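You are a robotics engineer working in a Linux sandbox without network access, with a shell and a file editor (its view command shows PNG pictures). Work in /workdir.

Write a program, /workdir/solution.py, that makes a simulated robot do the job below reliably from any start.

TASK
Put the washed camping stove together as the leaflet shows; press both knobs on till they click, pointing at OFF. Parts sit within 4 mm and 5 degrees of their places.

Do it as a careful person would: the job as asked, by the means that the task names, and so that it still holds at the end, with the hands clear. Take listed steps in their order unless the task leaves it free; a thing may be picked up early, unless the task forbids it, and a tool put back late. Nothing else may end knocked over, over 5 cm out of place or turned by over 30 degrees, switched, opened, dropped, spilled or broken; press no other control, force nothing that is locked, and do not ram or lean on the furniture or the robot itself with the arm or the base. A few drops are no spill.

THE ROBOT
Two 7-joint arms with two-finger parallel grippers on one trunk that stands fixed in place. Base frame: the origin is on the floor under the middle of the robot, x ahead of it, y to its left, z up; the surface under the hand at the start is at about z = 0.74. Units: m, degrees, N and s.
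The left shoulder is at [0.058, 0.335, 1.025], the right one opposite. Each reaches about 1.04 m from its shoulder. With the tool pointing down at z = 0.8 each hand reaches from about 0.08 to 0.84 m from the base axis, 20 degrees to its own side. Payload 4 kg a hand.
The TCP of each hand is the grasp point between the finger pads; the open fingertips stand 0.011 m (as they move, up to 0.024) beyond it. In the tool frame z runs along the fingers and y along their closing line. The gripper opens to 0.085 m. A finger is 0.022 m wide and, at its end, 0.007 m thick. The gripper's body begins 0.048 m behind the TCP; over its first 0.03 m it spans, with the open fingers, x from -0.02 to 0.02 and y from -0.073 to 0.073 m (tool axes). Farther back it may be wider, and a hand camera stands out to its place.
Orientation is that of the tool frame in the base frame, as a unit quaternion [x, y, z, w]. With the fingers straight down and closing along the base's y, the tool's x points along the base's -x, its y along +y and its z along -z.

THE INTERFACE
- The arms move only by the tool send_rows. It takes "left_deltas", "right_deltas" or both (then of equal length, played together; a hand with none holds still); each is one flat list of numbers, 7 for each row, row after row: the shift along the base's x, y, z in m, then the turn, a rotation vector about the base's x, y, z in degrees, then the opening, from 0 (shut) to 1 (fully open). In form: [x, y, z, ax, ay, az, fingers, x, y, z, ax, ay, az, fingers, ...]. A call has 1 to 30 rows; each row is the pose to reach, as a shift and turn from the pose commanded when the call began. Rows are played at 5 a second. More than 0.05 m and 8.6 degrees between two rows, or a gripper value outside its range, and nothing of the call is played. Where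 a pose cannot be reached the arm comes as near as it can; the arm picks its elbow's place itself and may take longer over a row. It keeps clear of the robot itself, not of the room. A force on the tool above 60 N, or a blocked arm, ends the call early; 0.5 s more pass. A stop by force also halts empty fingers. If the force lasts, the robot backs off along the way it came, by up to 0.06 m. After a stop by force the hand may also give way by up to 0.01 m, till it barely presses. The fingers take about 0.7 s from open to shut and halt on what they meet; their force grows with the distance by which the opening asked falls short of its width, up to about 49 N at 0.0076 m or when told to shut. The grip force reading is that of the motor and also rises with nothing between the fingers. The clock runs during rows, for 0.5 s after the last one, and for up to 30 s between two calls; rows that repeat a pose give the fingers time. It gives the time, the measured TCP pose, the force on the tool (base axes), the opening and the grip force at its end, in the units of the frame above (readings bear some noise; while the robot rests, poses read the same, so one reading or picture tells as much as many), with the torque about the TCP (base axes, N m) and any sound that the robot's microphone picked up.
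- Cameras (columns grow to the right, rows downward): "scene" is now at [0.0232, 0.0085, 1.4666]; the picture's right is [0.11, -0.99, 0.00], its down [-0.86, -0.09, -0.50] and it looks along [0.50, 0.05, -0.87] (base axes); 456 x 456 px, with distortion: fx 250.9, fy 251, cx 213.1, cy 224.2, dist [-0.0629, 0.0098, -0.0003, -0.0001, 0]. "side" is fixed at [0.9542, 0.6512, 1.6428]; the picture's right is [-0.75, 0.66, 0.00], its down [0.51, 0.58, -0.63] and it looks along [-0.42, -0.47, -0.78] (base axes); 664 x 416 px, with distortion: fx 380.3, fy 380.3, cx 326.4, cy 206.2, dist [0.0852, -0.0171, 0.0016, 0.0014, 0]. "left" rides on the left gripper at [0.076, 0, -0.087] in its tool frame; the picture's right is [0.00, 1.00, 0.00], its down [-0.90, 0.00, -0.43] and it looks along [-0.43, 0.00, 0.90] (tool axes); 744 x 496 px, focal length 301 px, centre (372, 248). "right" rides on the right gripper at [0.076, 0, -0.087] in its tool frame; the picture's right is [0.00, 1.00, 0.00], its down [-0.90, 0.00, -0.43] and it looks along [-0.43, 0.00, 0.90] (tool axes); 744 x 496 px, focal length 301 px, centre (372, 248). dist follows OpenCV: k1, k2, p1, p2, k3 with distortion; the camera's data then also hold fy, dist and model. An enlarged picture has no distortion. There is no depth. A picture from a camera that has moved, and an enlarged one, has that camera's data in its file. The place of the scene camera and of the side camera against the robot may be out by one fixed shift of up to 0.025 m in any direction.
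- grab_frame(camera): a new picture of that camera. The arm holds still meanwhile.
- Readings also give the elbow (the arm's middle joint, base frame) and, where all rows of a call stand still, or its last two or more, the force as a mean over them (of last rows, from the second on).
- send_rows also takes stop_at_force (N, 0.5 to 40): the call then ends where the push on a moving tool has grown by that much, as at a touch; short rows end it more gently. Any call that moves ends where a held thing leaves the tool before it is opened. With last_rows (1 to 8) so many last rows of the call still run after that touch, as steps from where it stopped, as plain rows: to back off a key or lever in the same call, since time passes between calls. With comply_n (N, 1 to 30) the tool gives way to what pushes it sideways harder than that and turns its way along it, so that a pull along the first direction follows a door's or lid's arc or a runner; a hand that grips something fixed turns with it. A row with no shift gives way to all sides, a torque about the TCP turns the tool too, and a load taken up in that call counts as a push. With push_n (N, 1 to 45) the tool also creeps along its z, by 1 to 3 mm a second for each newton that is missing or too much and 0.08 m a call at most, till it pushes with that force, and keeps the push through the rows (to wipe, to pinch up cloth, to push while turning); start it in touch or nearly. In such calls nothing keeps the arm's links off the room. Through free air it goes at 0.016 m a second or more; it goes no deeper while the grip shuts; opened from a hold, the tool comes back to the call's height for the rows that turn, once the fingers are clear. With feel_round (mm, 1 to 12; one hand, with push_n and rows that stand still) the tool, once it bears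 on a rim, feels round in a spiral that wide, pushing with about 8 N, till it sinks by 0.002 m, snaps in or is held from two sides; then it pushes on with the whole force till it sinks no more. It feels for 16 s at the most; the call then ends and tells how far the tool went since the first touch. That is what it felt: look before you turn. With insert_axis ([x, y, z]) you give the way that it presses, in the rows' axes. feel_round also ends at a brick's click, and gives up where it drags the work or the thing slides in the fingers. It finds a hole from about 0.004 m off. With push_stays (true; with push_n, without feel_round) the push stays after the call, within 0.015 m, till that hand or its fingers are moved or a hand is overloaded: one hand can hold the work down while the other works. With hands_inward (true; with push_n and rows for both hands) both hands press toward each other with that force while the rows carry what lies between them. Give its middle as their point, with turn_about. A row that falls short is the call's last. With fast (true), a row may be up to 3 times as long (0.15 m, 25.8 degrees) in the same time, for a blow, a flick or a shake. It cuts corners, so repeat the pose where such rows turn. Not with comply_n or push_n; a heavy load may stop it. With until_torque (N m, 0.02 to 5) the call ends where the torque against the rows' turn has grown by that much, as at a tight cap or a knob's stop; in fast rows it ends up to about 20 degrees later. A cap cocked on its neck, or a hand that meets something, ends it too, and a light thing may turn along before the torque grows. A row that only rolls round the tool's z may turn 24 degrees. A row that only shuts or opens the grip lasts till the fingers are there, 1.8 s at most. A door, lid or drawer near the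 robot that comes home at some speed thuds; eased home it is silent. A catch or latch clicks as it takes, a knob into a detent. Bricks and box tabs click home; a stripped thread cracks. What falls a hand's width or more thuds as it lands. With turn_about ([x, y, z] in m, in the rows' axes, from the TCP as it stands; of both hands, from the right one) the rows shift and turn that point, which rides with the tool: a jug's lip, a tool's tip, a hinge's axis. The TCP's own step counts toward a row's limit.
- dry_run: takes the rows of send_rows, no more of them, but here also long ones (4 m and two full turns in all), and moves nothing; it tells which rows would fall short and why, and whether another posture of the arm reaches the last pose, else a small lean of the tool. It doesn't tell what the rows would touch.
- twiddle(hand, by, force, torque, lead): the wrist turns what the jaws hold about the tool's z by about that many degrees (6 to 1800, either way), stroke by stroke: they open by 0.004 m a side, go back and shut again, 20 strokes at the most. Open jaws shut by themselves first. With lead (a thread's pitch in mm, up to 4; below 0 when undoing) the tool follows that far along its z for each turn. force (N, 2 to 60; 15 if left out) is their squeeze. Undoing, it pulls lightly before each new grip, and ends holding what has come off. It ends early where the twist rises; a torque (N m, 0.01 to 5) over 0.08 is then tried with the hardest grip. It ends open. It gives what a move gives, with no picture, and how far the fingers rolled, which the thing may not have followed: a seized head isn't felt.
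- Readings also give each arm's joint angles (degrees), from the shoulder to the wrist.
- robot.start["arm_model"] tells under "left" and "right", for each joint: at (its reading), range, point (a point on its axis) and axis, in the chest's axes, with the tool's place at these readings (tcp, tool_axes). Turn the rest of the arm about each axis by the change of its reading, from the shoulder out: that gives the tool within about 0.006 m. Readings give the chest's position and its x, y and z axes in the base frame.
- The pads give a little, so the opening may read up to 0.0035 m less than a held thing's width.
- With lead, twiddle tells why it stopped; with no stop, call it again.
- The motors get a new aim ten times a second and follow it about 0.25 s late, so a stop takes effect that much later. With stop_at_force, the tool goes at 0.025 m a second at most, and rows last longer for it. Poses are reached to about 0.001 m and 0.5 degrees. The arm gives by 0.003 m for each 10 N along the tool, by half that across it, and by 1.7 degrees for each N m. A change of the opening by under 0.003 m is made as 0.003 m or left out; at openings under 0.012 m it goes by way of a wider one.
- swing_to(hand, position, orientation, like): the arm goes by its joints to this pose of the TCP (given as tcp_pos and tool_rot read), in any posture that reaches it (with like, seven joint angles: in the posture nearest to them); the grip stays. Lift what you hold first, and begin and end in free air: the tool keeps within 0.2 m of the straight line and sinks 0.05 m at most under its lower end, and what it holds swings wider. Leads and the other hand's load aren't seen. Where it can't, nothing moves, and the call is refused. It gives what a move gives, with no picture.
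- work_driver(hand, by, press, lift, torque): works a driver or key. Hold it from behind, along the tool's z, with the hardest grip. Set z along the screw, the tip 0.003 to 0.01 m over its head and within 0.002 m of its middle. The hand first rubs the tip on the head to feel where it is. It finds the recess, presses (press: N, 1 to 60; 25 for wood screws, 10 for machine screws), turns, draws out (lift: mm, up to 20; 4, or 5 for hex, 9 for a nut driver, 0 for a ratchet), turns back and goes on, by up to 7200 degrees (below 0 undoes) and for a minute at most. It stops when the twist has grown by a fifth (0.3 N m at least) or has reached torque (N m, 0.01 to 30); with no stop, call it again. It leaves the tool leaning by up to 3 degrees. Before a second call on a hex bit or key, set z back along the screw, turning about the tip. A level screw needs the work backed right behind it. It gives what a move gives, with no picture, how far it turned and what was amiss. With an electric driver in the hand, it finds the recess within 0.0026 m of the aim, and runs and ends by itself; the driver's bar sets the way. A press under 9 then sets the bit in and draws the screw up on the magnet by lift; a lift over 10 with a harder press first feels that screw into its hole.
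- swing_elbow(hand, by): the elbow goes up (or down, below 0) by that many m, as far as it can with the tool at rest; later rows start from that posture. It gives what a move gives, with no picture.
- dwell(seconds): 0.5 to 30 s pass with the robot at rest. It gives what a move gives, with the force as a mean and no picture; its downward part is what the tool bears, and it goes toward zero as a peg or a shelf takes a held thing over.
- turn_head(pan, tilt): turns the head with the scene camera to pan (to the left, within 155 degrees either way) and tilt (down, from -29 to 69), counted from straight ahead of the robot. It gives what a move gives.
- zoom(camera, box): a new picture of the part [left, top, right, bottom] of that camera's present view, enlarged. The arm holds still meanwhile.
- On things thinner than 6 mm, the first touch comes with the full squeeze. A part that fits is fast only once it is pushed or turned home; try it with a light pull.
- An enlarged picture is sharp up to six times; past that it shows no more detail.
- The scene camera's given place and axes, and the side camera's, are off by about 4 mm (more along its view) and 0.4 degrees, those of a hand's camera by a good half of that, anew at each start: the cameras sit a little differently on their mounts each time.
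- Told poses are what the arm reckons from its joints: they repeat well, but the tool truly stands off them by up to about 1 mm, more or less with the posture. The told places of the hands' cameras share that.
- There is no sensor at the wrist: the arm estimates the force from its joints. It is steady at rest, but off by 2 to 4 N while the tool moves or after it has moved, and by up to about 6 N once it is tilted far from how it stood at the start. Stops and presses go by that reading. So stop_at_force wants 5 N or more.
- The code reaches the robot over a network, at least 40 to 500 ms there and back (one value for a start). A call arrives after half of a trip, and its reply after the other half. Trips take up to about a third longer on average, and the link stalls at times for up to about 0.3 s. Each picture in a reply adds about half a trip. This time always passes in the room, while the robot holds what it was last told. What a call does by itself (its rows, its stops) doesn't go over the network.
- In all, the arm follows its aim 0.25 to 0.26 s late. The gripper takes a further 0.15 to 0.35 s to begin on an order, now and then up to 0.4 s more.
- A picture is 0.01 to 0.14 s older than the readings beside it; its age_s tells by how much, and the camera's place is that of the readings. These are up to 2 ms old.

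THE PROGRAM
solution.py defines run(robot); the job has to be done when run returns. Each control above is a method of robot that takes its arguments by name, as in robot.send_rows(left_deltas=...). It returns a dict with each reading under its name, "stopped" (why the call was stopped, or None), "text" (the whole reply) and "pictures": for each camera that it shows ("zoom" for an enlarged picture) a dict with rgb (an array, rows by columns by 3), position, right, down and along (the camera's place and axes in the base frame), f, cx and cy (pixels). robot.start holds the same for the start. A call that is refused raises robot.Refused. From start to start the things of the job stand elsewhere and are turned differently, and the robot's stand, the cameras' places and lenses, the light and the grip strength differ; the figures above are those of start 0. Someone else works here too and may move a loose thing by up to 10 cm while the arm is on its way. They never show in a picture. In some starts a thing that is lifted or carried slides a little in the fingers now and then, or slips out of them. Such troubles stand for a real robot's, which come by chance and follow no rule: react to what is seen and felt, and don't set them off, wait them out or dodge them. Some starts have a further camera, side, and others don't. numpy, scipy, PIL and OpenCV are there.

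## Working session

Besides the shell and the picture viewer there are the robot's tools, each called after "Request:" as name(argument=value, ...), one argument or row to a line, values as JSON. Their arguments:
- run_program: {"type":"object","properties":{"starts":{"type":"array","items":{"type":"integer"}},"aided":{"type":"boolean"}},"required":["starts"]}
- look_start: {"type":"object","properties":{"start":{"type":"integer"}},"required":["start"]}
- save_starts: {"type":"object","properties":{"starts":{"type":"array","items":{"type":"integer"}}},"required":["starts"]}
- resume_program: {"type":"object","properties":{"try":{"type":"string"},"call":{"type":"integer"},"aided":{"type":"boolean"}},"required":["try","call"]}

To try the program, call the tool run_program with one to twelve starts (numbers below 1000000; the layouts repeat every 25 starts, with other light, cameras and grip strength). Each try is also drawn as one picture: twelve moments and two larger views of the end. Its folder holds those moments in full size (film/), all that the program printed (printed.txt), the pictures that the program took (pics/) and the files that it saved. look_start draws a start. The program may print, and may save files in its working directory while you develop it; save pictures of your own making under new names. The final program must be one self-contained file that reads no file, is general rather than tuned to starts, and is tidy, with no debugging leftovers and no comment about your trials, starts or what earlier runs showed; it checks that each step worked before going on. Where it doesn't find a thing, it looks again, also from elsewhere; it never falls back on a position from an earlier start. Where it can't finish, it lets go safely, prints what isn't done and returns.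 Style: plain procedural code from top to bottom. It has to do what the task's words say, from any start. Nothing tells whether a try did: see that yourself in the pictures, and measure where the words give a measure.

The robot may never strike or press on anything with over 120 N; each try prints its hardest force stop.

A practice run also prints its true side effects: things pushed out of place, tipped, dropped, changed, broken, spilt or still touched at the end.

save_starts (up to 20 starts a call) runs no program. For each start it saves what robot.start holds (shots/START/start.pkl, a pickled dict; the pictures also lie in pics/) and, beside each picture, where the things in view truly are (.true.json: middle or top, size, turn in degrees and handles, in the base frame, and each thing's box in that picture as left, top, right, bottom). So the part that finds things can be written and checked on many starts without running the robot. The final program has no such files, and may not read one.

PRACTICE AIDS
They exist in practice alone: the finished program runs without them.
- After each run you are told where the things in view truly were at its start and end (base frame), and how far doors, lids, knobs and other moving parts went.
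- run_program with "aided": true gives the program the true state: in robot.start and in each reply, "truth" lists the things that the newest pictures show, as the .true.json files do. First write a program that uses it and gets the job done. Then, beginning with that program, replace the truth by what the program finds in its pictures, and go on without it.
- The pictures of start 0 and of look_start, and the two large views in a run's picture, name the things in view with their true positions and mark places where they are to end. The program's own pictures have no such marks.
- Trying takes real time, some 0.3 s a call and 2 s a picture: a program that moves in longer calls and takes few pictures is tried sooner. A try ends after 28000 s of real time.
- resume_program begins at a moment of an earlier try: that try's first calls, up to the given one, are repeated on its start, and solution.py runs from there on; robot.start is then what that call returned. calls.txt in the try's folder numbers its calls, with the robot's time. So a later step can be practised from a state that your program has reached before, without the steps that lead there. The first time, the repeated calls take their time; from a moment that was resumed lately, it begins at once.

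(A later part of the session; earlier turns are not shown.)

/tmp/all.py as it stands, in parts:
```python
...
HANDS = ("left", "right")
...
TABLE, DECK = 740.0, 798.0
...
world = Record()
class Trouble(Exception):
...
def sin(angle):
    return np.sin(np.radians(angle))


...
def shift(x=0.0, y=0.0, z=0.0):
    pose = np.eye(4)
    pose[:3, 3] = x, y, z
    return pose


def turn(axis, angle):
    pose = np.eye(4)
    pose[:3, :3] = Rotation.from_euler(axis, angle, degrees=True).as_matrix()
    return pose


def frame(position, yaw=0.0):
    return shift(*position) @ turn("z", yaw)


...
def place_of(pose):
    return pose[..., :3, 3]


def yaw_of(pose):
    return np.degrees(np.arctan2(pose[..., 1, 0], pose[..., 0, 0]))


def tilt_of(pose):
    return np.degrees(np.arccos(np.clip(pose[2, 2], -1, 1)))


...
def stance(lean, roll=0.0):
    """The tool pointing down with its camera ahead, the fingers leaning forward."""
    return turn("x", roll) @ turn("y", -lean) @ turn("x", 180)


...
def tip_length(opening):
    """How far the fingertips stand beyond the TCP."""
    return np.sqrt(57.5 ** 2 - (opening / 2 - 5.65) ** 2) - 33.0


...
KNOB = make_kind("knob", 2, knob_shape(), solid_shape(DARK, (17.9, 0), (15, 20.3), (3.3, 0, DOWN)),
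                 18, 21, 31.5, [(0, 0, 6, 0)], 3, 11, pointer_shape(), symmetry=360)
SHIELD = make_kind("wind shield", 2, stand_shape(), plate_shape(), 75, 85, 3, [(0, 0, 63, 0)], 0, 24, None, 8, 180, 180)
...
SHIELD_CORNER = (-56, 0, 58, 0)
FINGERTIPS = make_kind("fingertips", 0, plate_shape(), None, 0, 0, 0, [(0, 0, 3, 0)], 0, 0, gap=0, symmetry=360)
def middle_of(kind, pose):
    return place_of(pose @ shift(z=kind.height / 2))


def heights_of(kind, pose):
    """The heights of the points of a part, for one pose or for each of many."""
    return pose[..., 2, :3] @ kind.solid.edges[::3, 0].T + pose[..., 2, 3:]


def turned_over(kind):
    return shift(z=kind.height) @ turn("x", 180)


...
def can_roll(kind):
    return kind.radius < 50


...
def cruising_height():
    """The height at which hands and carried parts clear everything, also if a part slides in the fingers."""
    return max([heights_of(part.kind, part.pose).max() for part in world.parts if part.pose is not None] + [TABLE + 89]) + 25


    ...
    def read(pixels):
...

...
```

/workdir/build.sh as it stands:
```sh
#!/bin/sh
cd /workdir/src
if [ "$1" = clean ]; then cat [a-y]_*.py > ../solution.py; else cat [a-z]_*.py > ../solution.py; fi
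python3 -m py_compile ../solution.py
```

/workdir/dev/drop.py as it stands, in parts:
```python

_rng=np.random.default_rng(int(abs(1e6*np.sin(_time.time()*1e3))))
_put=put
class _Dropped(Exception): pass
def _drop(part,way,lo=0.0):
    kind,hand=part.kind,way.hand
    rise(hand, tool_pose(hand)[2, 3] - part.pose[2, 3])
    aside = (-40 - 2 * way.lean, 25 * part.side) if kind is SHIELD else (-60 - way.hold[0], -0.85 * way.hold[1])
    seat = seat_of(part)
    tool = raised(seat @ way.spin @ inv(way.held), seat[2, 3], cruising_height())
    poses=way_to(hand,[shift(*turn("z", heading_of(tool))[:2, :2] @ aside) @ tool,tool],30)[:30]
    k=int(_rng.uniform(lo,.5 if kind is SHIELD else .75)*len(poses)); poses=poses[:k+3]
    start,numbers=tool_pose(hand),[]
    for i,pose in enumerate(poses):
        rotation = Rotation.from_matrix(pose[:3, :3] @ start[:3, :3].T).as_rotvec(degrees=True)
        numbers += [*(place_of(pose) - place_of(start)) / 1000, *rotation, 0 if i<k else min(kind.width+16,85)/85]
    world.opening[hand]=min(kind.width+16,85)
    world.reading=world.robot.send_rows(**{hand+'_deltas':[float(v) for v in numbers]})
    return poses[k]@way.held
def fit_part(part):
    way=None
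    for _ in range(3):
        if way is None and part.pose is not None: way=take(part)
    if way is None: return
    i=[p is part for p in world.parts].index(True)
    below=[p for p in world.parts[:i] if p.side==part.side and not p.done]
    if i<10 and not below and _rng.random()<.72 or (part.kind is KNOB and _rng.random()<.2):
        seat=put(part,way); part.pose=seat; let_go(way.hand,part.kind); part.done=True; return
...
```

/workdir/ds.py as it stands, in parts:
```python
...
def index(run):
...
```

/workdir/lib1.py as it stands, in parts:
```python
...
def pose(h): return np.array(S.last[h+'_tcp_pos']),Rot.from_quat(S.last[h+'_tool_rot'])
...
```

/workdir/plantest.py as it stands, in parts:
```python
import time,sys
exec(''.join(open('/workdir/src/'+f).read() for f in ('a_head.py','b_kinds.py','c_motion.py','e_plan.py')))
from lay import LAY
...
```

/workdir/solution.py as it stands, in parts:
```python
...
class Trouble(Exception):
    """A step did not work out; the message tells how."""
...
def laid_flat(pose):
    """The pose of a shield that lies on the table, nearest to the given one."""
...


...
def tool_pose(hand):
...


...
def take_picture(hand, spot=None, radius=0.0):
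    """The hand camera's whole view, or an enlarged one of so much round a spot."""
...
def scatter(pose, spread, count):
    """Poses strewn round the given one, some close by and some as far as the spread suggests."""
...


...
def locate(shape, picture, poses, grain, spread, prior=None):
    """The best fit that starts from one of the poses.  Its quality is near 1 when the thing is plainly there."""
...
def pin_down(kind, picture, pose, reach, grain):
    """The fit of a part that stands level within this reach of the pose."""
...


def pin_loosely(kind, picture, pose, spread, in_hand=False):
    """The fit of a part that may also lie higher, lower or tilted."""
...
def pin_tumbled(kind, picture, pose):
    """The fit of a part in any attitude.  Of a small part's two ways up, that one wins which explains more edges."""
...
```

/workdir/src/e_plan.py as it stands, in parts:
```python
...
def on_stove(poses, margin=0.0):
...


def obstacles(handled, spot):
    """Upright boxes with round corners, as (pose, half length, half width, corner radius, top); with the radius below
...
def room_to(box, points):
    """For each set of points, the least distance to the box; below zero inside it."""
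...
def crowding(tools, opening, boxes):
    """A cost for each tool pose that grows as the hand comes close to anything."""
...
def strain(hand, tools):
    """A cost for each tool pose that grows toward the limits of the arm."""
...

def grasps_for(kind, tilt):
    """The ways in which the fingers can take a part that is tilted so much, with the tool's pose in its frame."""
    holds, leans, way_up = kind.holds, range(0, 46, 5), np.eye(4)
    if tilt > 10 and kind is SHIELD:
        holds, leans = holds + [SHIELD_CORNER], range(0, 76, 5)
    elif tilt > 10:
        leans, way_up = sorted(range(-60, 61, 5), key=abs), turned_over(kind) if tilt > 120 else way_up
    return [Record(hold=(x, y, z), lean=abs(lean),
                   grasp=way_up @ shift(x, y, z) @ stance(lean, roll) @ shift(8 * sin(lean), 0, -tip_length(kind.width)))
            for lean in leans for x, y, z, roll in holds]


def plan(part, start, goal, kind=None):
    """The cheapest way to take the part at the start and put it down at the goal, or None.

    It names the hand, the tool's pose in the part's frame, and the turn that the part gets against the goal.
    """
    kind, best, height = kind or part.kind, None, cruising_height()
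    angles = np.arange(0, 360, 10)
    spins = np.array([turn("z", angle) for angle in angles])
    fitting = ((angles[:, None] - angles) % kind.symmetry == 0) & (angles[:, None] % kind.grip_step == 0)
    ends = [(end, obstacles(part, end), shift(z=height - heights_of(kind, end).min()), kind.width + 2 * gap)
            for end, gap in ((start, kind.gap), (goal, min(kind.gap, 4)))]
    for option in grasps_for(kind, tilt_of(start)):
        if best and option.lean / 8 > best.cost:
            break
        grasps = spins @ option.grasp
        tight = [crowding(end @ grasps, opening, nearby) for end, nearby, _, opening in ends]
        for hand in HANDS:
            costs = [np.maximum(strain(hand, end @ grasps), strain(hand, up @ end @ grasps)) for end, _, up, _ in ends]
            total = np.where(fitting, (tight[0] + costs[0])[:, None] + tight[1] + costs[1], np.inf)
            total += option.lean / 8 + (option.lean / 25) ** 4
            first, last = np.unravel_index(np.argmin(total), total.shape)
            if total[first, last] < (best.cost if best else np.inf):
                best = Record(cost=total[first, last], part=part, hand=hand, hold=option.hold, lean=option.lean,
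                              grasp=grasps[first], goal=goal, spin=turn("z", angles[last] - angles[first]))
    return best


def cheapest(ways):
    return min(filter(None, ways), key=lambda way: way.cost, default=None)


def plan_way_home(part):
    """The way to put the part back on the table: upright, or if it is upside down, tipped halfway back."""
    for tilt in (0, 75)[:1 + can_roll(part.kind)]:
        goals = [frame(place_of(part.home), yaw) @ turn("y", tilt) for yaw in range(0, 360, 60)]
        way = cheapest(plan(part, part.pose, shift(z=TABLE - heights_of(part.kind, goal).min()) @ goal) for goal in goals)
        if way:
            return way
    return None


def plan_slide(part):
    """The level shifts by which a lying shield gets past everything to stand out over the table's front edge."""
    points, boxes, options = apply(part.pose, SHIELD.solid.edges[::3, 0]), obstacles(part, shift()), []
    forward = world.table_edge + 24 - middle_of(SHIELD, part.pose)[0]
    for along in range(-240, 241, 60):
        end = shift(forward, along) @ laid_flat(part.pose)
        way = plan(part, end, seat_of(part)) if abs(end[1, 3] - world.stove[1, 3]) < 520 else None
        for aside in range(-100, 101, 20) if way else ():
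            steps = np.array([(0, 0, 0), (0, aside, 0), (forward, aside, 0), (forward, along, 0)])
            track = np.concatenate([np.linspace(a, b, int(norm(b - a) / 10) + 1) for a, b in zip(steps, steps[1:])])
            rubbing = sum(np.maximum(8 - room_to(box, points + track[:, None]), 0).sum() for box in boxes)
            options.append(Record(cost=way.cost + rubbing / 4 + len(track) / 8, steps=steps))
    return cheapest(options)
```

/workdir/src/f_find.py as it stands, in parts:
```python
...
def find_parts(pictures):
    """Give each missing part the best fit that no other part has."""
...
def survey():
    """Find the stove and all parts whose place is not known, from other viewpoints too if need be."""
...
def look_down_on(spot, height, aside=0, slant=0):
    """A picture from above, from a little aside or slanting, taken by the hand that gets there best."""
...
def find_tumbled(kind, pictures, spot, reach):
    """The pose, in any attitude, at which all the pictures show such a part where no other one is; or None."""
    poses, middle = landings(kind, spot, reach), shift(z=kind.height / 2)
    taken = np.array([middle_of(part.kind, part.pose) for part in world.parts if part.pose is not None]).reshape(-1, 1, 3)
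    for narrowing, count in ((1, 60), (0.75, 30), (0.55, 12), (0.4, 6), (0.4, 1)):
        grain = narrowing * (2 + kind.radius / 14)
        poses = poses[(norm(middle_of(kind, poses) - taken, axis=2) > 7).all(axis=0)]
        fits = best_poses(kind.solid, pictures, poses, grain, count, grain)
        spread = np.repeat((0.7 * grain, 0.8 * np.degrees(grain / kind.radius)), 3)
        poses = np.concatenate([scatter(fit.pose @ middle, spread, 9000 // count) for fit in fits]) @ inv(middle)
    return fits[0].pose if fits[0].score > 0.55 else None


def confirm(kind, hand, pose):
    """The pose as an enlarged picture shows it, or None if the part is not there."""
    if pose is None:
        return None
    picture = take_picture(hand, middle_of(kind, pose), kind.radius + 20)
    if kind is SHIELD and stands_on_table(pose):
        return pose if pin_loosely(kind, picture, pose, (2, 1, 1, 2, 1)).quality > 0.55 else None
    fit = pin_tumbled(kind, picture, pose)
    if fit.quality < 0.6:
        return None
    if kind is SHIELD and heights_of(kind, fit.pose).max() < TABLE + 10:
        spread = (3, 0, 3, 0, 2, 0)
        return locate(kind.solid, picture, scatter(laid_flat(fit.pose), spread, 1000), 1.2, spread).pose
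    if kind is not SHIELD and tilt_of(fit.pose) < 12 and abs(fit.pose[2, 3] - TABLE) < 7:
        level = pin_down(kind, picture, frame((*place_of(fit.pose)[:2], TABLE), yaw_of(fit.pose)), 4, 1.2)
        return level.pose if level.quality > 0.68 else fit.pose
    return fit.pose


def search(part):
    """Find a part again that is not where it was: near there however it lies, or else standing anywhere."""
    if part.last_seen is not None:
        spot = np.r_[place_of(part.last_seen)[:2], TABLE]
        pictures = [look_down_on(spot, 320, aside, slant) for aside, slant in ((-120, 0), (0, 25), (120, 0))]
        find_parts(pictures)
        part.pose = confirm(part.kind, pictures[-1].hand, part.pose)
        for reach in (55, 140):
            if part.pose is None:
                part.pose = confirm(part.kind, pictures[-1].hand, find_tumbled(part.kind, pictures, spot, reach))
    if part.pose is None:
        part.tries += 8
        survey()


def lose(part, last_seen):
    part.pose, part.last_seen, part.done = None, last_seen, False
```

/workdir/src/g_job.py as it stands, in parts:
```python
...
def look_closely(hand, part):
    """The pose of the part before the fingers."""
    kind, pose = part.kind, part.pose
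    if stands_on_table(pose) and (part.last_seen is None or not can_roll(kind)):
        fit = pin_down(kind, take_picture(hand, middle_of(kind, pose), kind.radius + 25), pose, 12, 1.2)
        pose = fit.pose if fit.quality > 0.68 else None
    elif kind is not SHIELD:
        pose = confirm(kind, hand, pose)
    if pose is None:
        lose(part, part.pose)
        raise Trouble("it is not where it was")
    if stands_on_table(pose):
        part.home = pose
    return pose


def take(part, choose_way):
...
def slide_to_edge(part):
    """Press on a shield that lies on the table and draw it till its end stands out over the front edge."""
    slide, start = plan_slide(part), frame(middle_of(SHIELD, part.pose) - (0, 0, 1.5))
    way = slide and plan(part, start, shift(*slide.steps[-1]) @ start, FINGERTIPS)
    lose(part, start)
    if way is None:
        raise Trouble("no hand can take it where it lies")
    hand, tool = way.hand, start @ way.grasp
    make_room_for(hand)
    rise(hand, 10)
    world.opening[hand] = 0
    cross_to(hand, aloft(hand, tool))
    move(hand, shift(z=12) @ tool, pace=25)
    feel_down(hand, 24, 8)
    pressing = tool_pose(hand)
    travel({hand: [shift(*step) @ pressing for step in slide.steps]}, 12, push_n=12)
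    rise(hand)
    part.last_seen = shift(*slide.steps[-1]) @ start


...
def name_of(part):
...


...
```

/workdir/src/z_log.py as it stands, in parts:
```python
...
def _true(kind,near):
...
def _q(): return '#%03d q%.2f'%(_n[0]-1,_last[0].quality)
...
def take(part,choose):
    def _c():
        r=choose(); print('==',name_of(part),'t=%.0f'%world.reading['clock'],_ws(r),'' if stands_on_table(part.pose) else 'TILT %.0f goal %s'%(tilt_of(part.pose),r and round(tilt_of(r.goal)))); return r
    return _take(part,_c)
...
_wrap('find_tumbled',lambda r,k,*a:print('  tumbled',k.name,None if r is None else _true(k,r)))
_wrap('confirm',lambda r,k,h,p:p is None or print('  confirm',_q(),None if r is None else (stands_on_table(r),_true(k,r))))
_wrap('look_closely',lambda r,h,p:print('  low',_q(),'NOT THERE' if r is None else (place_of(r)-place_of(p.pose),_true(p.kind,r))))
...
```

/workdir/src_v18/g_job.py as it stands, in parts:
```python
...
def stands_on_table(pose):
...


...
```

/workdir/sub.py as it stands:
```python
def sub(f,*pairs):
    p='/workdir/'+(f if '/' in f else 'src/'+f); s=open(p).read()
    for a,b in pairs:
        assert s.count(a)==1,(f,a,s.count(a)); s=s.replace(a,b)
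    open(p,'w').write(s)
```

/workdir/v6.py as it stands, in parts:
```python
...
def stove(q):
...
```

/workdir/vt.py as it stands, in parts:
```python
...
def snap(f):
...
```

View /workdir/m.png

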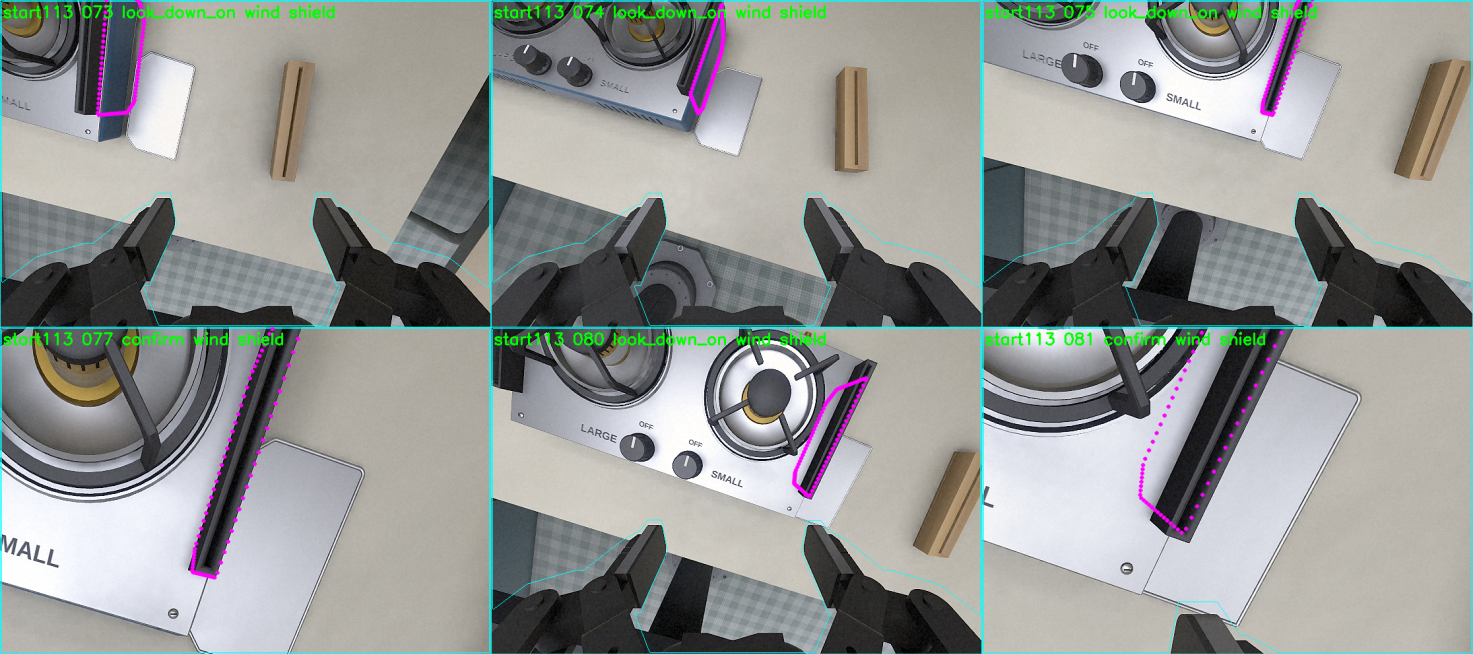

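```bash
cd /workdir; cat runs/019*/log.txt runs/020*/log.txt | grep DROP | sed 's/array//; s/(left)//; s/(right)//; s/large //; s/small //' | awk '{$1=""; print}' | sed 's/#[0-9]* //' | sort | cut -c1-110 | sed 's/  */ /g' | paste - - | column -t -s$'\t'; grep -h "STOPPED.*left the tool" runs/01[5-8]*/log.txt runs/025*/log.txt | sed 's/.*row \([0-9]*\).*array(\[\(.*\)\]).*/\1 \2/' | awk '{print $NF}' | tr -d '.)]' | sort -n | tr '\n' ' '
```

```text
825 839 850 851 857 862 866 874 878 887 888 891 897 900 907 918 922 929 929 938 939 995 995 bash: column: command not found
```

```bash
cd /workdir; cat runs/019*/log.txt runs/020*/log.txt | grep DROP | sed 's/array//; s/(left)//; s/(right)//; s/large //; s/small //; s/burner //; s/DROP //; s/#[0-9]* //; s/[][().,]//g' | sed 's/  */ /g' | sort | paste - - -
```

```text
body at -101 -121 55 -> -89 -115 13 8 1470	body at -108 -151 55 -> -109 -165 10 0 -820	body at -115 14 55 -> -93 60 17 15 -1400
body at -126 -141 55 -> -118 -138 10 0 -240	body at -126 219 55 -> -129 225 -30 90 1790	body at -151 181 55 -> -213 197 -48 180 -350
body at -165 160 55 -> -148 155 -30 90 -970	body at -17 -101 55 -> -19 -102 21 30 -1400	body at -41 -102 55 -> -31 -101 14 5 -910
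body at -41 102 55 -> -37 104 21 13 -1170	body at -52 125 55 -> -55 126 14 10 1360	body at -52 125 55 -> -70 104 19 21 -890
body at -56 116 55 -> -70 120 18 19 -890	body at -62 -155 55 -> -71 -159 10 0 -1690	body at -75 -118 55 -> -50 -106 12 8 1140
body at -75 -123 55 -> -87 -125 13 8 -770	body at -75 -124 55 -> -49 -115 13 8 -830	cap at -110 356 59 -> -130 264 -51 0 -750
cap at -113 -362 55 -> -128 -405 -51 180 -1030	cap at -114 298 55 -> -104 396 -51 180 80	cap at -126 -334 55 -> None
cap at -145 -260 68 -> -104 -324 -51 0 -1500	cap at -145 393 55 -> -86 466 -51 180 -810	cap at -146 335 59 -> -123 338 -51 0 430
cap at -17 101 55 -> 2 130 11 20 -1090	cap at -170 -368 55 -> -191 -409 -51 180 -880	cap at -205 -325 55 -> -271 -192 -51 180 630
cap at -23 -193 59 -> None	cap at -52 -166 59 -> -61 -155 7 0 1080	cap at -52 125 59 -> -475 307 -791 0 320
cap at -54 167 55 -> -45 151 17 31 -990	cap at -56 -116 55 -> -183 -268 -51 180 -380	cap at -66 132 59 -> -179 339 -51 180 -1740
cap at -7 -246 59 -> -5 -242 -43 0 180	cap at -72 -293 68 -> -58 -227 -51 180 760	cap at -72 153 55 -> -57 137 22 15 -1580
cap at -83 -215 55 -> -82 -148 7 180 510	cap at -85 250 55 -> -104 214 -29 115 -1590	cap at -91 -247 68 -> 432 -2391 -791 0 -880
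cap at -95 276 55 -> -100 260 -51 0 -1330	cap at -99 219 59 -> -48 228 -51 0 1100	cap at 0 -95 55 -> 4 -95 25 0 490
drip ring at -29 203 55 -> -40 215 -7 64 -1270	drip ring at -34 185 55 -> -44 219 -8 62 350	drip ring at -36 208 55 -> -35 211 -5 70 -1440
drip ring at -40 182 55 -> -35 163 26 19 -1140	drip ring at -53 235 55 -> -45 218 -7 63 -1500	drip ring at -59 -238 55 -> -54 -216 -7 65 -40
drip ring at -67 -230 55 -> -61 -213 -6 67 -1340	drip ring at -84 -275 56 -> -88 -268 -51 0 -800	flame ring at -103 -118 55 -> -90 -119 8 0 -1110
flame ring at -117 -153 55 -> -99 -146 8 0 -1280	flame ring at -128 -128 55 -> -110 -124 8 0 -380	flame ring at -129 -53 55 -> -228 -8 -50 180 370
flame ring at -156 84 55 -> -209 83 -50 180 -930	flame ring at -16 -104 59 -> -11 -100 33 0 -1020	flame ring at -17 101 55 -> -23 123 12 17 -1100
flame ring at -17 101 55 -> -29 96 12 21 -980	flame ring at -17 101 55 -> -39 99 10 11 690	flame ring at -181 -35 55 -> -183 -22 -42 47 1080
flame ring at -208 -268 55 -> -195 -309 -50 180 -920	flame ring at -56 115 55 -> -82 124 28 16 -900	flame ring at -57 115 55 -> -61 111 18 34 70
flame ring at -59 -105 55 -> -37 -105 13 14 -940	flame ring at -76 115 55 -> -85 123 8 0 -780	flame ring at -96 -112 55 -> -93 -110 13 27 -260
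flame ring at -96 110 55 -> -90 101 8 0 -170	flame ring at -97 114 55 -> -83 98 11 13 -830	flame ring at -98 -124 59 -> -79 -113 13 29 -670
flame ring at 0 -95 59 -> 1 -94 13 0 -990	flame ring at 0 95 55 -> 13 93 22 22 -1420	knob at -117 -16 68 -> -157 -39 -48 0 780
knob at -131 64 59 -> -165 59 -48 0 -950	knob at -139 81 55 -> -146 90 -47 180 -660	knob at -145 76 55 -> -207 31 -48 0 1200
knob at -146 -87 55 -> -162 -115 -47 180 510	knob at -148 23 80 -> -104 32 14 0 -900	knob at -154 -73 55 -> -204 -127 -42 90 340
knob at -160 -75 59 -> None	knob at -160 52 59 -> -173 108 -48 0 -1440	knob at -163 -5 55 -> -166 -18 -48 0 1630
knob at -165 -58 55 -> -169 -152 -48 0 -1370	knob at -167 -45 68 -> -159 36 -42 90 -600	knob at -167 30 68 -> -234 69 -48 0 1620
knob at -170 9 80 -> -178 -17 -42 90 1610	knob at -171 -12 80 -> -174 58 -42 90 1180	knob at -175 -23 55 -> -188 6 -42 90 -440
knob at -176 -15 80 -> -146 -183 -43 90 1320	knob at -182 -28 59 -> -221 -56 -47 180 -650	knob at -195 5 68 -> -394 -46 -788 0 -1380
knob at -197 32 68 -> -194 32 -48 0 -1650	knob at -201 27 59 -> None	knob at -78 -5 55 -> -76 -6 10 0 -1090
pan support at -2 122 55 -> 11 95 46 17 1780	pan support at -3 -114 68 -> -15 -108 39 7 10	pan support at -3 114 68 -> -8 112 39 7 -1760
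pan support at -7 -102 55 -> 1 -94 28 0 -10	pan support at 0 -126 59 -> -2 -126 47 6 -100	pan support at 0 -126 59 -> -7 -101 39 5 10
pan support at 12 -172 80 -> 10 -177 54 8 -270	pan support at 12 -264 55 -> 16 -268 -30 0 1220	pan support at 14 199 68 -> 6 307 -2 111 -1750
pan support at 17 -209 55 -> 64 -226 7 41 -190	pan support at 18 -244 54 -> 14 -245 9 45 -410	pan support at 19 -227 59 -> None
pan support at 19 148 68 -> 12 120 42 13 1080	pan support at 21 -245 68 -> 3 -241 11 49 -280	pan support at 23 261 68 -> 3 273 -22 7 -1130
pan support at 25 210 59 -> 55 216 8 44 -1470	pan support at 4 -140 55 -> 1 -134 47 7 -150	pan support at 4 140 55 -> 4 138 47 7 -1660
pan support at 40 267 54 -> -26 275 -21 8 -960	pan support at 46 -189 68 -> 51 -228 8 42 1000	pan support at 48 -216 55 -> 53 -216 9 45 -1100
pan support at 49 138 59 -> 118 113 5 37 -770	pan support at 5 -133 55 -> None	pan support at 51 180 55 -> 69 183 11 49 -1370
pan support at 62 177 59 -> None	pan support at 8 143 55 -> 56 94 34 14 1320	pan support at 8 155 55 -> None
wind shield at -17 317 68 -> 3 256 -57 90 460	wind shield at -18 -316 55 -> -13 -314 -57 90 -1020	wind shield at -20 -311 55 -> None
wind shield at -20 335 68 -> -27 378 -50 82 -930	wind shield at -20 348 68 -> -47 381 -57 90 560	wind shield at -25 194 55 -> -43 281 -37 91 1460
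wind shield at -31 -284 68 -> -26 -240 -57 90 -1000	wind shield at -31 194 80 -> -10 154 48 52 -900	wind shield at -35 -359 55 -> -39 -307 -57 90 -910
wind shield at -35 335 56 -> None	wind shield at -36 278 55 -> -39 240 -48 90 1770	wind shield at -4 307 55 -> -5 272 -57 90 440
wind shield at -41 -259 55 -> -103 -254 -24 90 -190	wind shield at -42 333 80 -> 5 267 -42 90 -1640	wind shield at -45 -203 80 -> -33 -253 -57 90 470
wind shield at -45 -248 68 -> -159 -245 -57 90 -910	wind shield at -46 -305 59 -> -64 -267 -57 90 -970	wind shield at -47 -277 59 -> -22 -280 -52 97 130
wind shield at -50 -211 55 -> -47 -248 -57 90 450	wind shield at -50 211 55 -> -50 312 -43 83 -1120	wind shield at -53 407 56 -> -57 366 -46 76 -950
wind shield at -56 -391 55 -> -56 -352 -52 85 -1190	wind shield at -59 426 59 -> -53 361 -48 90 -1720	wind shield at -74 353 80 -> -71 286 -57 90 470
wind shield at -85 -230 80 -> -95 -202 -16 12 -910	wind shield at -89 430 59 -> None	wind shield at -98 -424 80 -> -121 -365 -49 80 -1040
wind shield at 13 427 60 -> 6 376 -57 90 460	wind shield at 22 345 55 -> 42 281 -57 90 490	wind shield at 34 -430 68 -> 17 -387 -57 90 -790
wind shield at 39 -439 55 -> 42 -382 -57 90 -1080	wind shield at 8 -418 59 -> -1 -372 -57 90 -990	
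```

```bash
cd /workdir; python3 - <<'E'
from sub import sub
sub('e_plan.py',('''def plan_way_home(part):
    """The way to put the part back on the table: upright, or if it is upside down, tipped halfway back."""
    for tilt in (0, 75)[:1 + can_roll(part.kind)]:
        goals = [frame(place_of(part.home), yaw) @ turn("y", tilt) for yaw in range(0, 360, 60)]
        way = cheapest(plan(part, part.pose, shift(z=TABLE - heights_of(part.kind, goal).min()) @ goal) for goal in goals)
        if way:
            return way
    return None
''','''def clear_spot(part):
    """A place on the table with much room round it, before the shoulder on the part's side."""
    xs, ys = np.arange(world.table_edge + 80, world.stove[0, 3], 20), world.stove[1, 3] + np.arange(-460, 461, 20)
    spots = np.array([(x, y, TABLE) for x in xs for y in ys])
    room = np.min([room_to(box, spots[:, None]) for box in obstacles(part, shift())], axis=0)
    remoteness = norm(spots[:, :2] - (560, np.copysign(330, part.pose[1, 3])), axis=1)
    return spots[np.argmax(np.minimum(room, 140) - remoteness / 10)]


def plan_rescue(part):
    """The way to put a stray part on a clear spot: upright if the hand can turn so far, else as nearly so as it can."""
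    spot, tilt = clear_spot(part), tilt_of(part.pose)
    tilts = [0] if not can_roll(part.kind) else [0, 45, 90] if tilt < 120 else [75, 90, 180]
    for tilt in tilts:
        goals = [frame(spot, yaw) @ turn("y", tilt) for yaw in range(0, 360, 45 if tilt % 180 else 360)]
        way = cheapest(plan(part, part.pose, shift(z=TABLE - heights_of(part.kind, goal).min()) @ goal) for goal in goals)
        if way:
            return way
    return None
'''),('''        tight = [crowding(end @ grasps, opening, nearby) for end, nearby, _, opening in ends]
        for hand in HANDS:
''','''        tight = [crowding(end @ grasps, opening, nearby) for end, nearby, _, opening in ends]
        for hand in HANDS if np.isfinite(np.min(tight, axis=1)).all() else ():
'''))
sub('g_job.py',("plan_way_home(part)","plan_rescue(part)"))
E
cat > x3.py <<'E'
from vt import *
snap(sorted(glob.glob('runs/025_start103/snap*'))[-1])
p=[q for q in world.parts if q.kind is KNOB and not q.done][0]
print(clear_spot(Record(pose=frame((560,-70,740)))))
for tilt,yaw in ((180,0),(88,30),(88,-30),(88,90),(88,180)):
    g=frame((560,-70,740),yaw)@turn('y',tilt)@shift(z=-10); p.pose=shift(z=TABLE-heights_of(KNOB,g).min())@g
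    t=time.process_time(); w=plan_rescue(p); print(tilt,yaw,w and (w.hand,w.lean,round(w.cost,1),round(tilt_of(w.goal))),round(time.process_time()-t,2))
print('at the clear spot')
for tilt,yaw in ((180,0),(88,0),(88,45),(88,90),(88,135),(88,180),(88,-135),(88,-90),(88,-45)):
    g=frame(clear_spot(p),yaw)@turn('y',tilt)@shift(z=-10); p.pose=shift(z=TABLE-heights_of(KNOB,g).min())@g
    t=time.process_time(); w=plan_rescue(p); print(tilt,yaw,w and (w.hand,w.lean,round(w.cost,1),round(tilt_of(w.goal)),round(yaw_of(w.goal))),round(time.process_time()-t,2))
E
python3 x3.py
```

```text
[ 521.4 -420.8  740. ]
180 0 ('right', 0, np.float64(0.1), 180) 6.63
88 30 None 6.84
88 -30 None 6.8
88 90 ('left', 55, np.float64(54.6), 0) 0.42
88 180 ('right', 15, np.float64(6.0), 0) 0.34
at the clear spot
180 0 ('right', 20, np.float64(4.3), 90, 45) 6.03
88 0 ('right', 55, np.float64(30.3), 45, 0) 3.6
88 45 ('right', 50, np.float64(25.1), 45, 180) 3.58
88 90 ('left', 55, np.float64(48.5), 0, 0) 0.42
88 135 ('right', 30, np.float64(8.1), 0, 0) 0.41
88 180 ('right', 55, np.float64(30.4), 45, 180) 3.61
88 -135 ('right', 25, np.float64(5.2), 0, 0) 0.28
88 -90 ('right', 20, np.float64(5.6), 45, 180) 3.16
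88 -45 ('right', 50, np.float64(22.4), 45, -45) 3.46
```

```bash
cd /workdir; python3 - <<'E'
import re
p='src/e_plan.py'; s=open(p).read()
a=s.index('def grasps_for'); b=s.index('def cheapest')
s=s[:a]+'''def grasps_for(kind, first_tilt, last_tilt):
    """The ways in which the fingers can hold a part that goes from one tilt to another, with the tool's pose in its frame."""
    holds, leans, face = kind.holds, range(0, 46, 5), np.eye(4)
    if first_tilt > 10 and kind is SHIELD:
        holds, leans = holds + [SHIELD_CORNER], range(0, 76, 5)
    elif first_tilt > 10:
        leans = sorted(range(-60, 61, 5), key=abs)
        if can_roll(kind) and first_tilt + last_tilt > 240:
            face = turned_over(kind)
        elif can_roll(kind) and first_tilt + last_tilt > 110:
            face = shift(z=kind.height / 2) @ turn("y", 90) @ shift(z=-14)
    return [Record(hold=(x, y, z), lean=abs(lean),
                   grasp=half @ face @ shift(x, y, z) @ stance(lean, roll) @ shift(8 * sin(lean), 0, -tip_length(kind.width)))
            for lean in leans for x, y, z, roll in holds for half in HALVES]


def plan(part, start, goal, tilt=0.0, kind=None):
    """The cheapest way to take the part at the start and put it down at the goal, tipped by the tilt; or None.

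    It names the hand, the tool's pose in the part's frame, and the turn that the part gets against the goal.
    """
    kind, best, height = kind or part.kind, None, cruising_height()
    angles = np.arange(0, 360, 10)
    spins = np.array([turn("z", angle) for angle in angles])
    fitting = ((angles[:, None] - angles) % kind.symmetry == 0) & (angles[:, None] % kind.grip_step == 0)
    tip = shift(z=-heights_of(kind, turn("y", tilt)).min() if tilt else 0) @ turn("y", tilt)
    ends = [(poses, obstacles(part, end), shift(z=height - heights_of(kind, poses[0]).min()), kind.width + 2 * gap)
            for end, poses, gap in ((start, start @ spins, kind.gap), (goal, goal @ spins @ tip, min(kind.gap, 4)))]
    for option in grasps_for(kind, tilt_of(start), abs(tilt)):
        if best and option.lean / 8 > best.cost:
            break
        tight = [crowding(poses @ option.grasp, opening, nearby) for poses, nearby, _, opening in ends]
        for hand in HANDS if np.isfinite(np.min(tight, axis=1)).all() else ():
            costs = [np.maximum(strain(hand, poses @ option.grasp), strain(hand, up @ poses @ option.grasp)) for poses, _, up, _ in ends]
            total = np.where(fitting, (tight[0] + costs[0])[:, None] + tight[1] + costs[1], np.inf)
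            total += option.lean / 8 + (option.lean / 25) ** 4
            first, last = np.unravel_index(np.argmin(total), total.shape)
            if total[first, last] < (best.cost if best else np.inf):
                best = Record(cost=total[first, last], part=part, hand=hand, hold=option.hold, lean=option.lean,
                              grasp=spins[first] @ option.grasp, goal=goal, spin=spins[last] @ tip @ inv(spins[first]))
    return best


'''+s[b:]
s=s.replace(' for half in HALVES]',']').replace('grasp=half @ face','grasp=face')
a=s.index('def plan_rescue'); b=s.index('def plan_slide')
s=s[:a]+'''def plan_rescue(part):
    """The way to put a stray part on a clear spot: upright if the hand can turn so far, else as nearly so as it can."""
    spot, ways = frame(clear_spot(part)), []
    for tilt in (0, 40, -40, 75, -75, 180) if can_roll(part.kind) else (0,):
        way = plan(part, part.pose, spot, tilt) if -30 < tilt_of(part.pose) - abs(tilt) < 120 else None
        if way:
            way.cost += abs(tilt) / 4
            ways.append(way)
    return cheapest(ways)


'''+s[b:]
open(p,'w').write(s)
from sub import sub
sub('g_job.py',("@ start, FINGERTIPS)","@ start, kind=FINGERTIPS)"))
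E
sed -i 's/round(tilt_of(w.goal))/round(tilt_of(w.goal@w.spin))/; s/,round(yaw_of(w.goal)))/,round(heading_of(w.goal@w.spin@w.grasp)))/' x3.py; python3 x3.py
```

```text
[ 521.4 -420.8  740. ]
180 0 ('right', 0, np.float64(45.1), 180) 0.75
88 30 ('left', 0, np.float64(21.8), 40) 1.77
88 -30 ('right', 10, np.float64(20.6), 40) 1.77
88 90 ('left', 5, np.float64(31.4), 40) 1.8
88 180 ('right', 15, np.float64(6.0), 0) 1.6
at the clear spot
180 0 ('right', 25, np.float64(24.1), 75, 30) 0.62
88 0 None 1.81
88 45 ('right', 10, np.float64(16.9), 40, -160) 1.77
88 90 ('right', 10, np.float64(15.7), 40, -160) 1.7
88 135 ('right', 30, np.float64(8.1), 0, 10) 1.64
88 180 ('right', 10, np.float64(14.6), 40, -160) 1.62
88 -135 ('right', 25, np.float64(5.2), 0, 10) 1.53
88 -90 ('right', 10, np.float64(16.7), 40, -160) 1.71
88 -45 None 1.77
```

```bash
cd /workdir; python3 - <<'E'
from sub import sub
sub('e_plan.py',("    holds, leans, face = kind.holds, range(0, 46, 5), np.eye(4)","    holds, leans, faces = kind.holds, range(0, 46, 5), [np.eye(4)]"),
("            face = turned_over(kind)","            faces = [turned_over(kind)]"),
('''            face = shift(z=kind.height / 2) @ turn("y", 90) @ shift(z=-14)''','''            leans, faces = leans[:11], [shift(z=kind.height / 2) @ turn("y", angle) @ shift(z=-14) for angle in (90, -90)]'''),
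("for lean in leans for x, y, z, roll in holds]","for lean in leans for face in faces for x, y, z, roll in holds]"))
sub('f_find.py',('''    for narrowing, count in ((1, 60), (0.75, 30), (0.55, 12), (0.4, 6), (0.4, 1)):
        grain = narrowing * (2 + kind.radius / 14)
        poses = poses[(norm(middle_of(kind, poses) - taken, axis=2) > 7).all(axis=0)]
''','''    for narrowing, count in ((1, 60), (0.75, 30), (0.55, 12), (0.4, 6), (0.4, 1)):
        grain = narrowing * (2 + kind.radius / 14)
        ground = np.where(on_stove(poses @ middle), DECK - 12, TABLE - 4)
        poses = poses[(norm(middle_of(kind, poses) - taken, axis=2) > 7).all(axis=0) & (heights_of(kind, poses).min(axis=1) > ground)]
'''))
E
python3 x3.py
```

```text
[ 521.4 -420.8  740. ]
180 0 ('right', 0, np.float64(45.1), 180) 0.81
88 30 ('left', 0, np.float64(18.2), 40) 1.43
88 -30 ('right', 10, np.float64(15.8), 40) 1.59
88 90 ('right', 0, np.float64(30.8), 75) 1.86
88 180 ('right', 15, np.float64(6.0), 0) 1.82
at the clear spot
180 0 ('right', 25, np.float64(24.1), 75, 30) 0.72
88 0 ('right', 10, np.float64(12.5), 40, 20) 1.45
88 45 ('right', 10, np.float64(13.0), 40, 20) 1.43
88 90 ('right', 10, np.float64(13.9), 40, 20) 1.64
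88 135 ('right', 30, np.float64(8.1), 0, 10) 1.86
88 180 ('right', 10, np.float64(14.6), 40, -160) 1.85
88 -135 ('right', 25, np.float64(5.2), 0, 10) 1.59
88 -90 ('right', 10, np.float64(13.1), 40, 20) 1.53
88 -45 ('right', 10, np.float64(12.5), 40, 20) 1.39
```

```bash
cd /workdir; python3 - <<'E'
p='src/f_find.py'; s=open(p).read()
a=s.index('def confirm'); b=s.index('def lose')
s=s[:a]+'''def confirm(kind, hand, pose):
    """The fit of a part at this pose in an enlarged picture; one that rests on the table is fitted as doing so."""
    picture = take_picture(hand, middle_of(kind, pose), kind.radius + 20)
    if kind is SHIELD and stands_on_table(pose):
        return Record(pose=pose, quality=pin_loosely(kind, picture, pose, (2, 1, 1, 2, 1)).quality)
    fit = pin_tumbled(kind, picture, pose)
    if kind is SHIELD and heights_of(kind, fit.pose).max() < TABLE + 10:
        spread = (3, 0, 3, 0, 2, 0)
        return locate(kind.solid, picture, scatter(laid_flat(fit.pose), spread, 1000), 1.2, spread)
    if kind is not SHIELD and tilt_of(fit.pose) < 12 and abs(fit.pose[2, 3] - TABLE) < 7:
        level = pin_down(kind, picture, frame((*place_of(fit.pose)[:2], TABLE), yaw_of(fit.pose)), 4, 1.2)
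        return level if level.quality > 0.68 else fit
    return fit


def search(part):
    """Find a part again that is not where it was: near there however it lies, or else standing anywhere."""
    if part.last_seen is not None:
        kind, spot, fits = part.kind, np.r_[place_of(part.last_seen)[:2], TABLE], []
        pictures = [look_down_on(spot, 320, aside, slant) for aside, slant in ((-120, 0), (0, 25), (120, 0))]
        find_parts(pictures)
        standing, part.pose = part.pose, None
        for reach in (0, 55, 140):
            guess = find_tumbled(kind, pictures, spot, reach) if reach else standing
            if guess is not None:
                view = look_down_on(middle_of(kind, guess), 260, np.copysign(70, guess[1, 3] - world.stove[1, 3]))
                fits.append(confirm(kind, view.hand, guess))
                if fits[-1].quality > 0.8:
                    break
        best = max(fits, key=lambda fit: fit.quality, default=None)
        if best and best.quality > 0.6:
            part.pose = best.pose
            return
    part.tries += 8
    survey()


'''+s[b:]
open(p,'w').write(s)
from sub import sub
sub('g_job.py',('''    kind, pose = part.kind, part.pose
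    if stands_on_table(pose) and (part.last_seen is None or not can_roll(kind)):
        fit = pin_down(kind, take_picture(hand, middle_of(kind, pose), kind.radius + 25), pose, 12, 1.2)
        pose = fit.pose if fit.quality > 0.68 else None
    elif kind is not SHIELD:
        pose = confirm(kind, hand, pose)
    if pose is None:
        lose(part, part.pose)
        raise Trouble("it is not where it was")
    if stands_on_table(pose):
        part.home = pose
    return pose
''','''    kind, pose = part.kind, part.pose
    if stands_on_table(pose) and (part.last_seen is None or not can_roll(kind)):
        fit, needed = pin_down(kind, take_picture(hand, middle_of(kind, pose), kind.radius + 25), pose, 12, 1.2), 0.68
    elif kind is SHIELD:
        return pose
    else:
        fit, needed = confirm(kind, hand, pose), 0.6
    if fit.quality < needed:
        lose(part, pose)
        raise Trouble("it is not where it was")
    if stands_on_table(fit.pose):
        part.home = fit.pose
    return fit.pose
'''))
sub('z_log.py',("""p is None or print('  confirm',_q(),None if r is None else (stands_on_table(r),_true(k,r))))""","""print('  confirm #%03d q%.2f'%(_n[0]-1,r.quality),'stands' if stands_on_table(r.pose) else 'stray',place_of(inv(world.stove)@r.pose).round(),_true(k,r.pose)))"""),
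("r and round(tilt_of(r.goal))","r and round(tilt_of(r.goal@r.spin))"))
open('dev/drop.py','w').write('''

_rng=np.random.default_rng(int(abs(1e6*np.sin(_time.time()*1e3))))
_take2=take; _had=set()
def take(part,choose):
    way=_take2(part,choose); way.fall=1e9
    i=[p is part for p in world.parts].index(True)
    if i not in _had and _rng.random()<_P[i//2]: way.fall=_rng.uniform(*_RANGE)
    _had.add(i); return way
_play=play
def play(paths,**options):
    way=world.carried
    if not way or way.hand not in paths or options or not hasattr(way,'fall'): return _play(paths,**options)
    hand=way.hand; poses=paths[hand]; start=tool_pose(hand)
    d=np.cumsum(norm(np.diff([place_of(p) for p in [start]+poses],axis=0),axis=1))
    if d[-1]<way.fall:
        way.fall-=d[-1]; return _play(paths)
    k=int(np.argmax(d>=way.fall)); way.fall=1e9; poses=(poses+poses[-1:]*3)[:min(k+3,30)]; numbers=[]
    for i,pose in enumerate(poses):
        rotation = Rotation.from_matrix(pose[:3, :3] @ start[:3, :3].T).as_rotvec(degrees=True)
        numbers += [*(place_of(pose) - place_of(start)) / 1000, *rotation, 0 if i<k else min(way.part.kind.width+14,85)/85]
    world.reading=world.robot.send_rows(**{hand+'_deltas':[float(v) for v in numbers]})
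    _play({hand:[tool_pose(hand)]*5})
    print('DROP',name_of(way.part),place_of(inv(world.stove)@tool_pose(hand)@way.held).round())
    return 'the held thing left the tool'
''')
open('drop.sh','w').write('''#!/bin/sh
cd /workdir; ./build.sh; cat dev/drop.py >> solution.py; echo "_P=$1; _RANGE=$2" >> solution.py; python3 -m py_compile solution.py
''')
E
chmod +x drop.sh; ./drop.sh "(.25,.25,.25,.3,.25,.35,.35)" "(30,260)"
```

```text
(no output)
```

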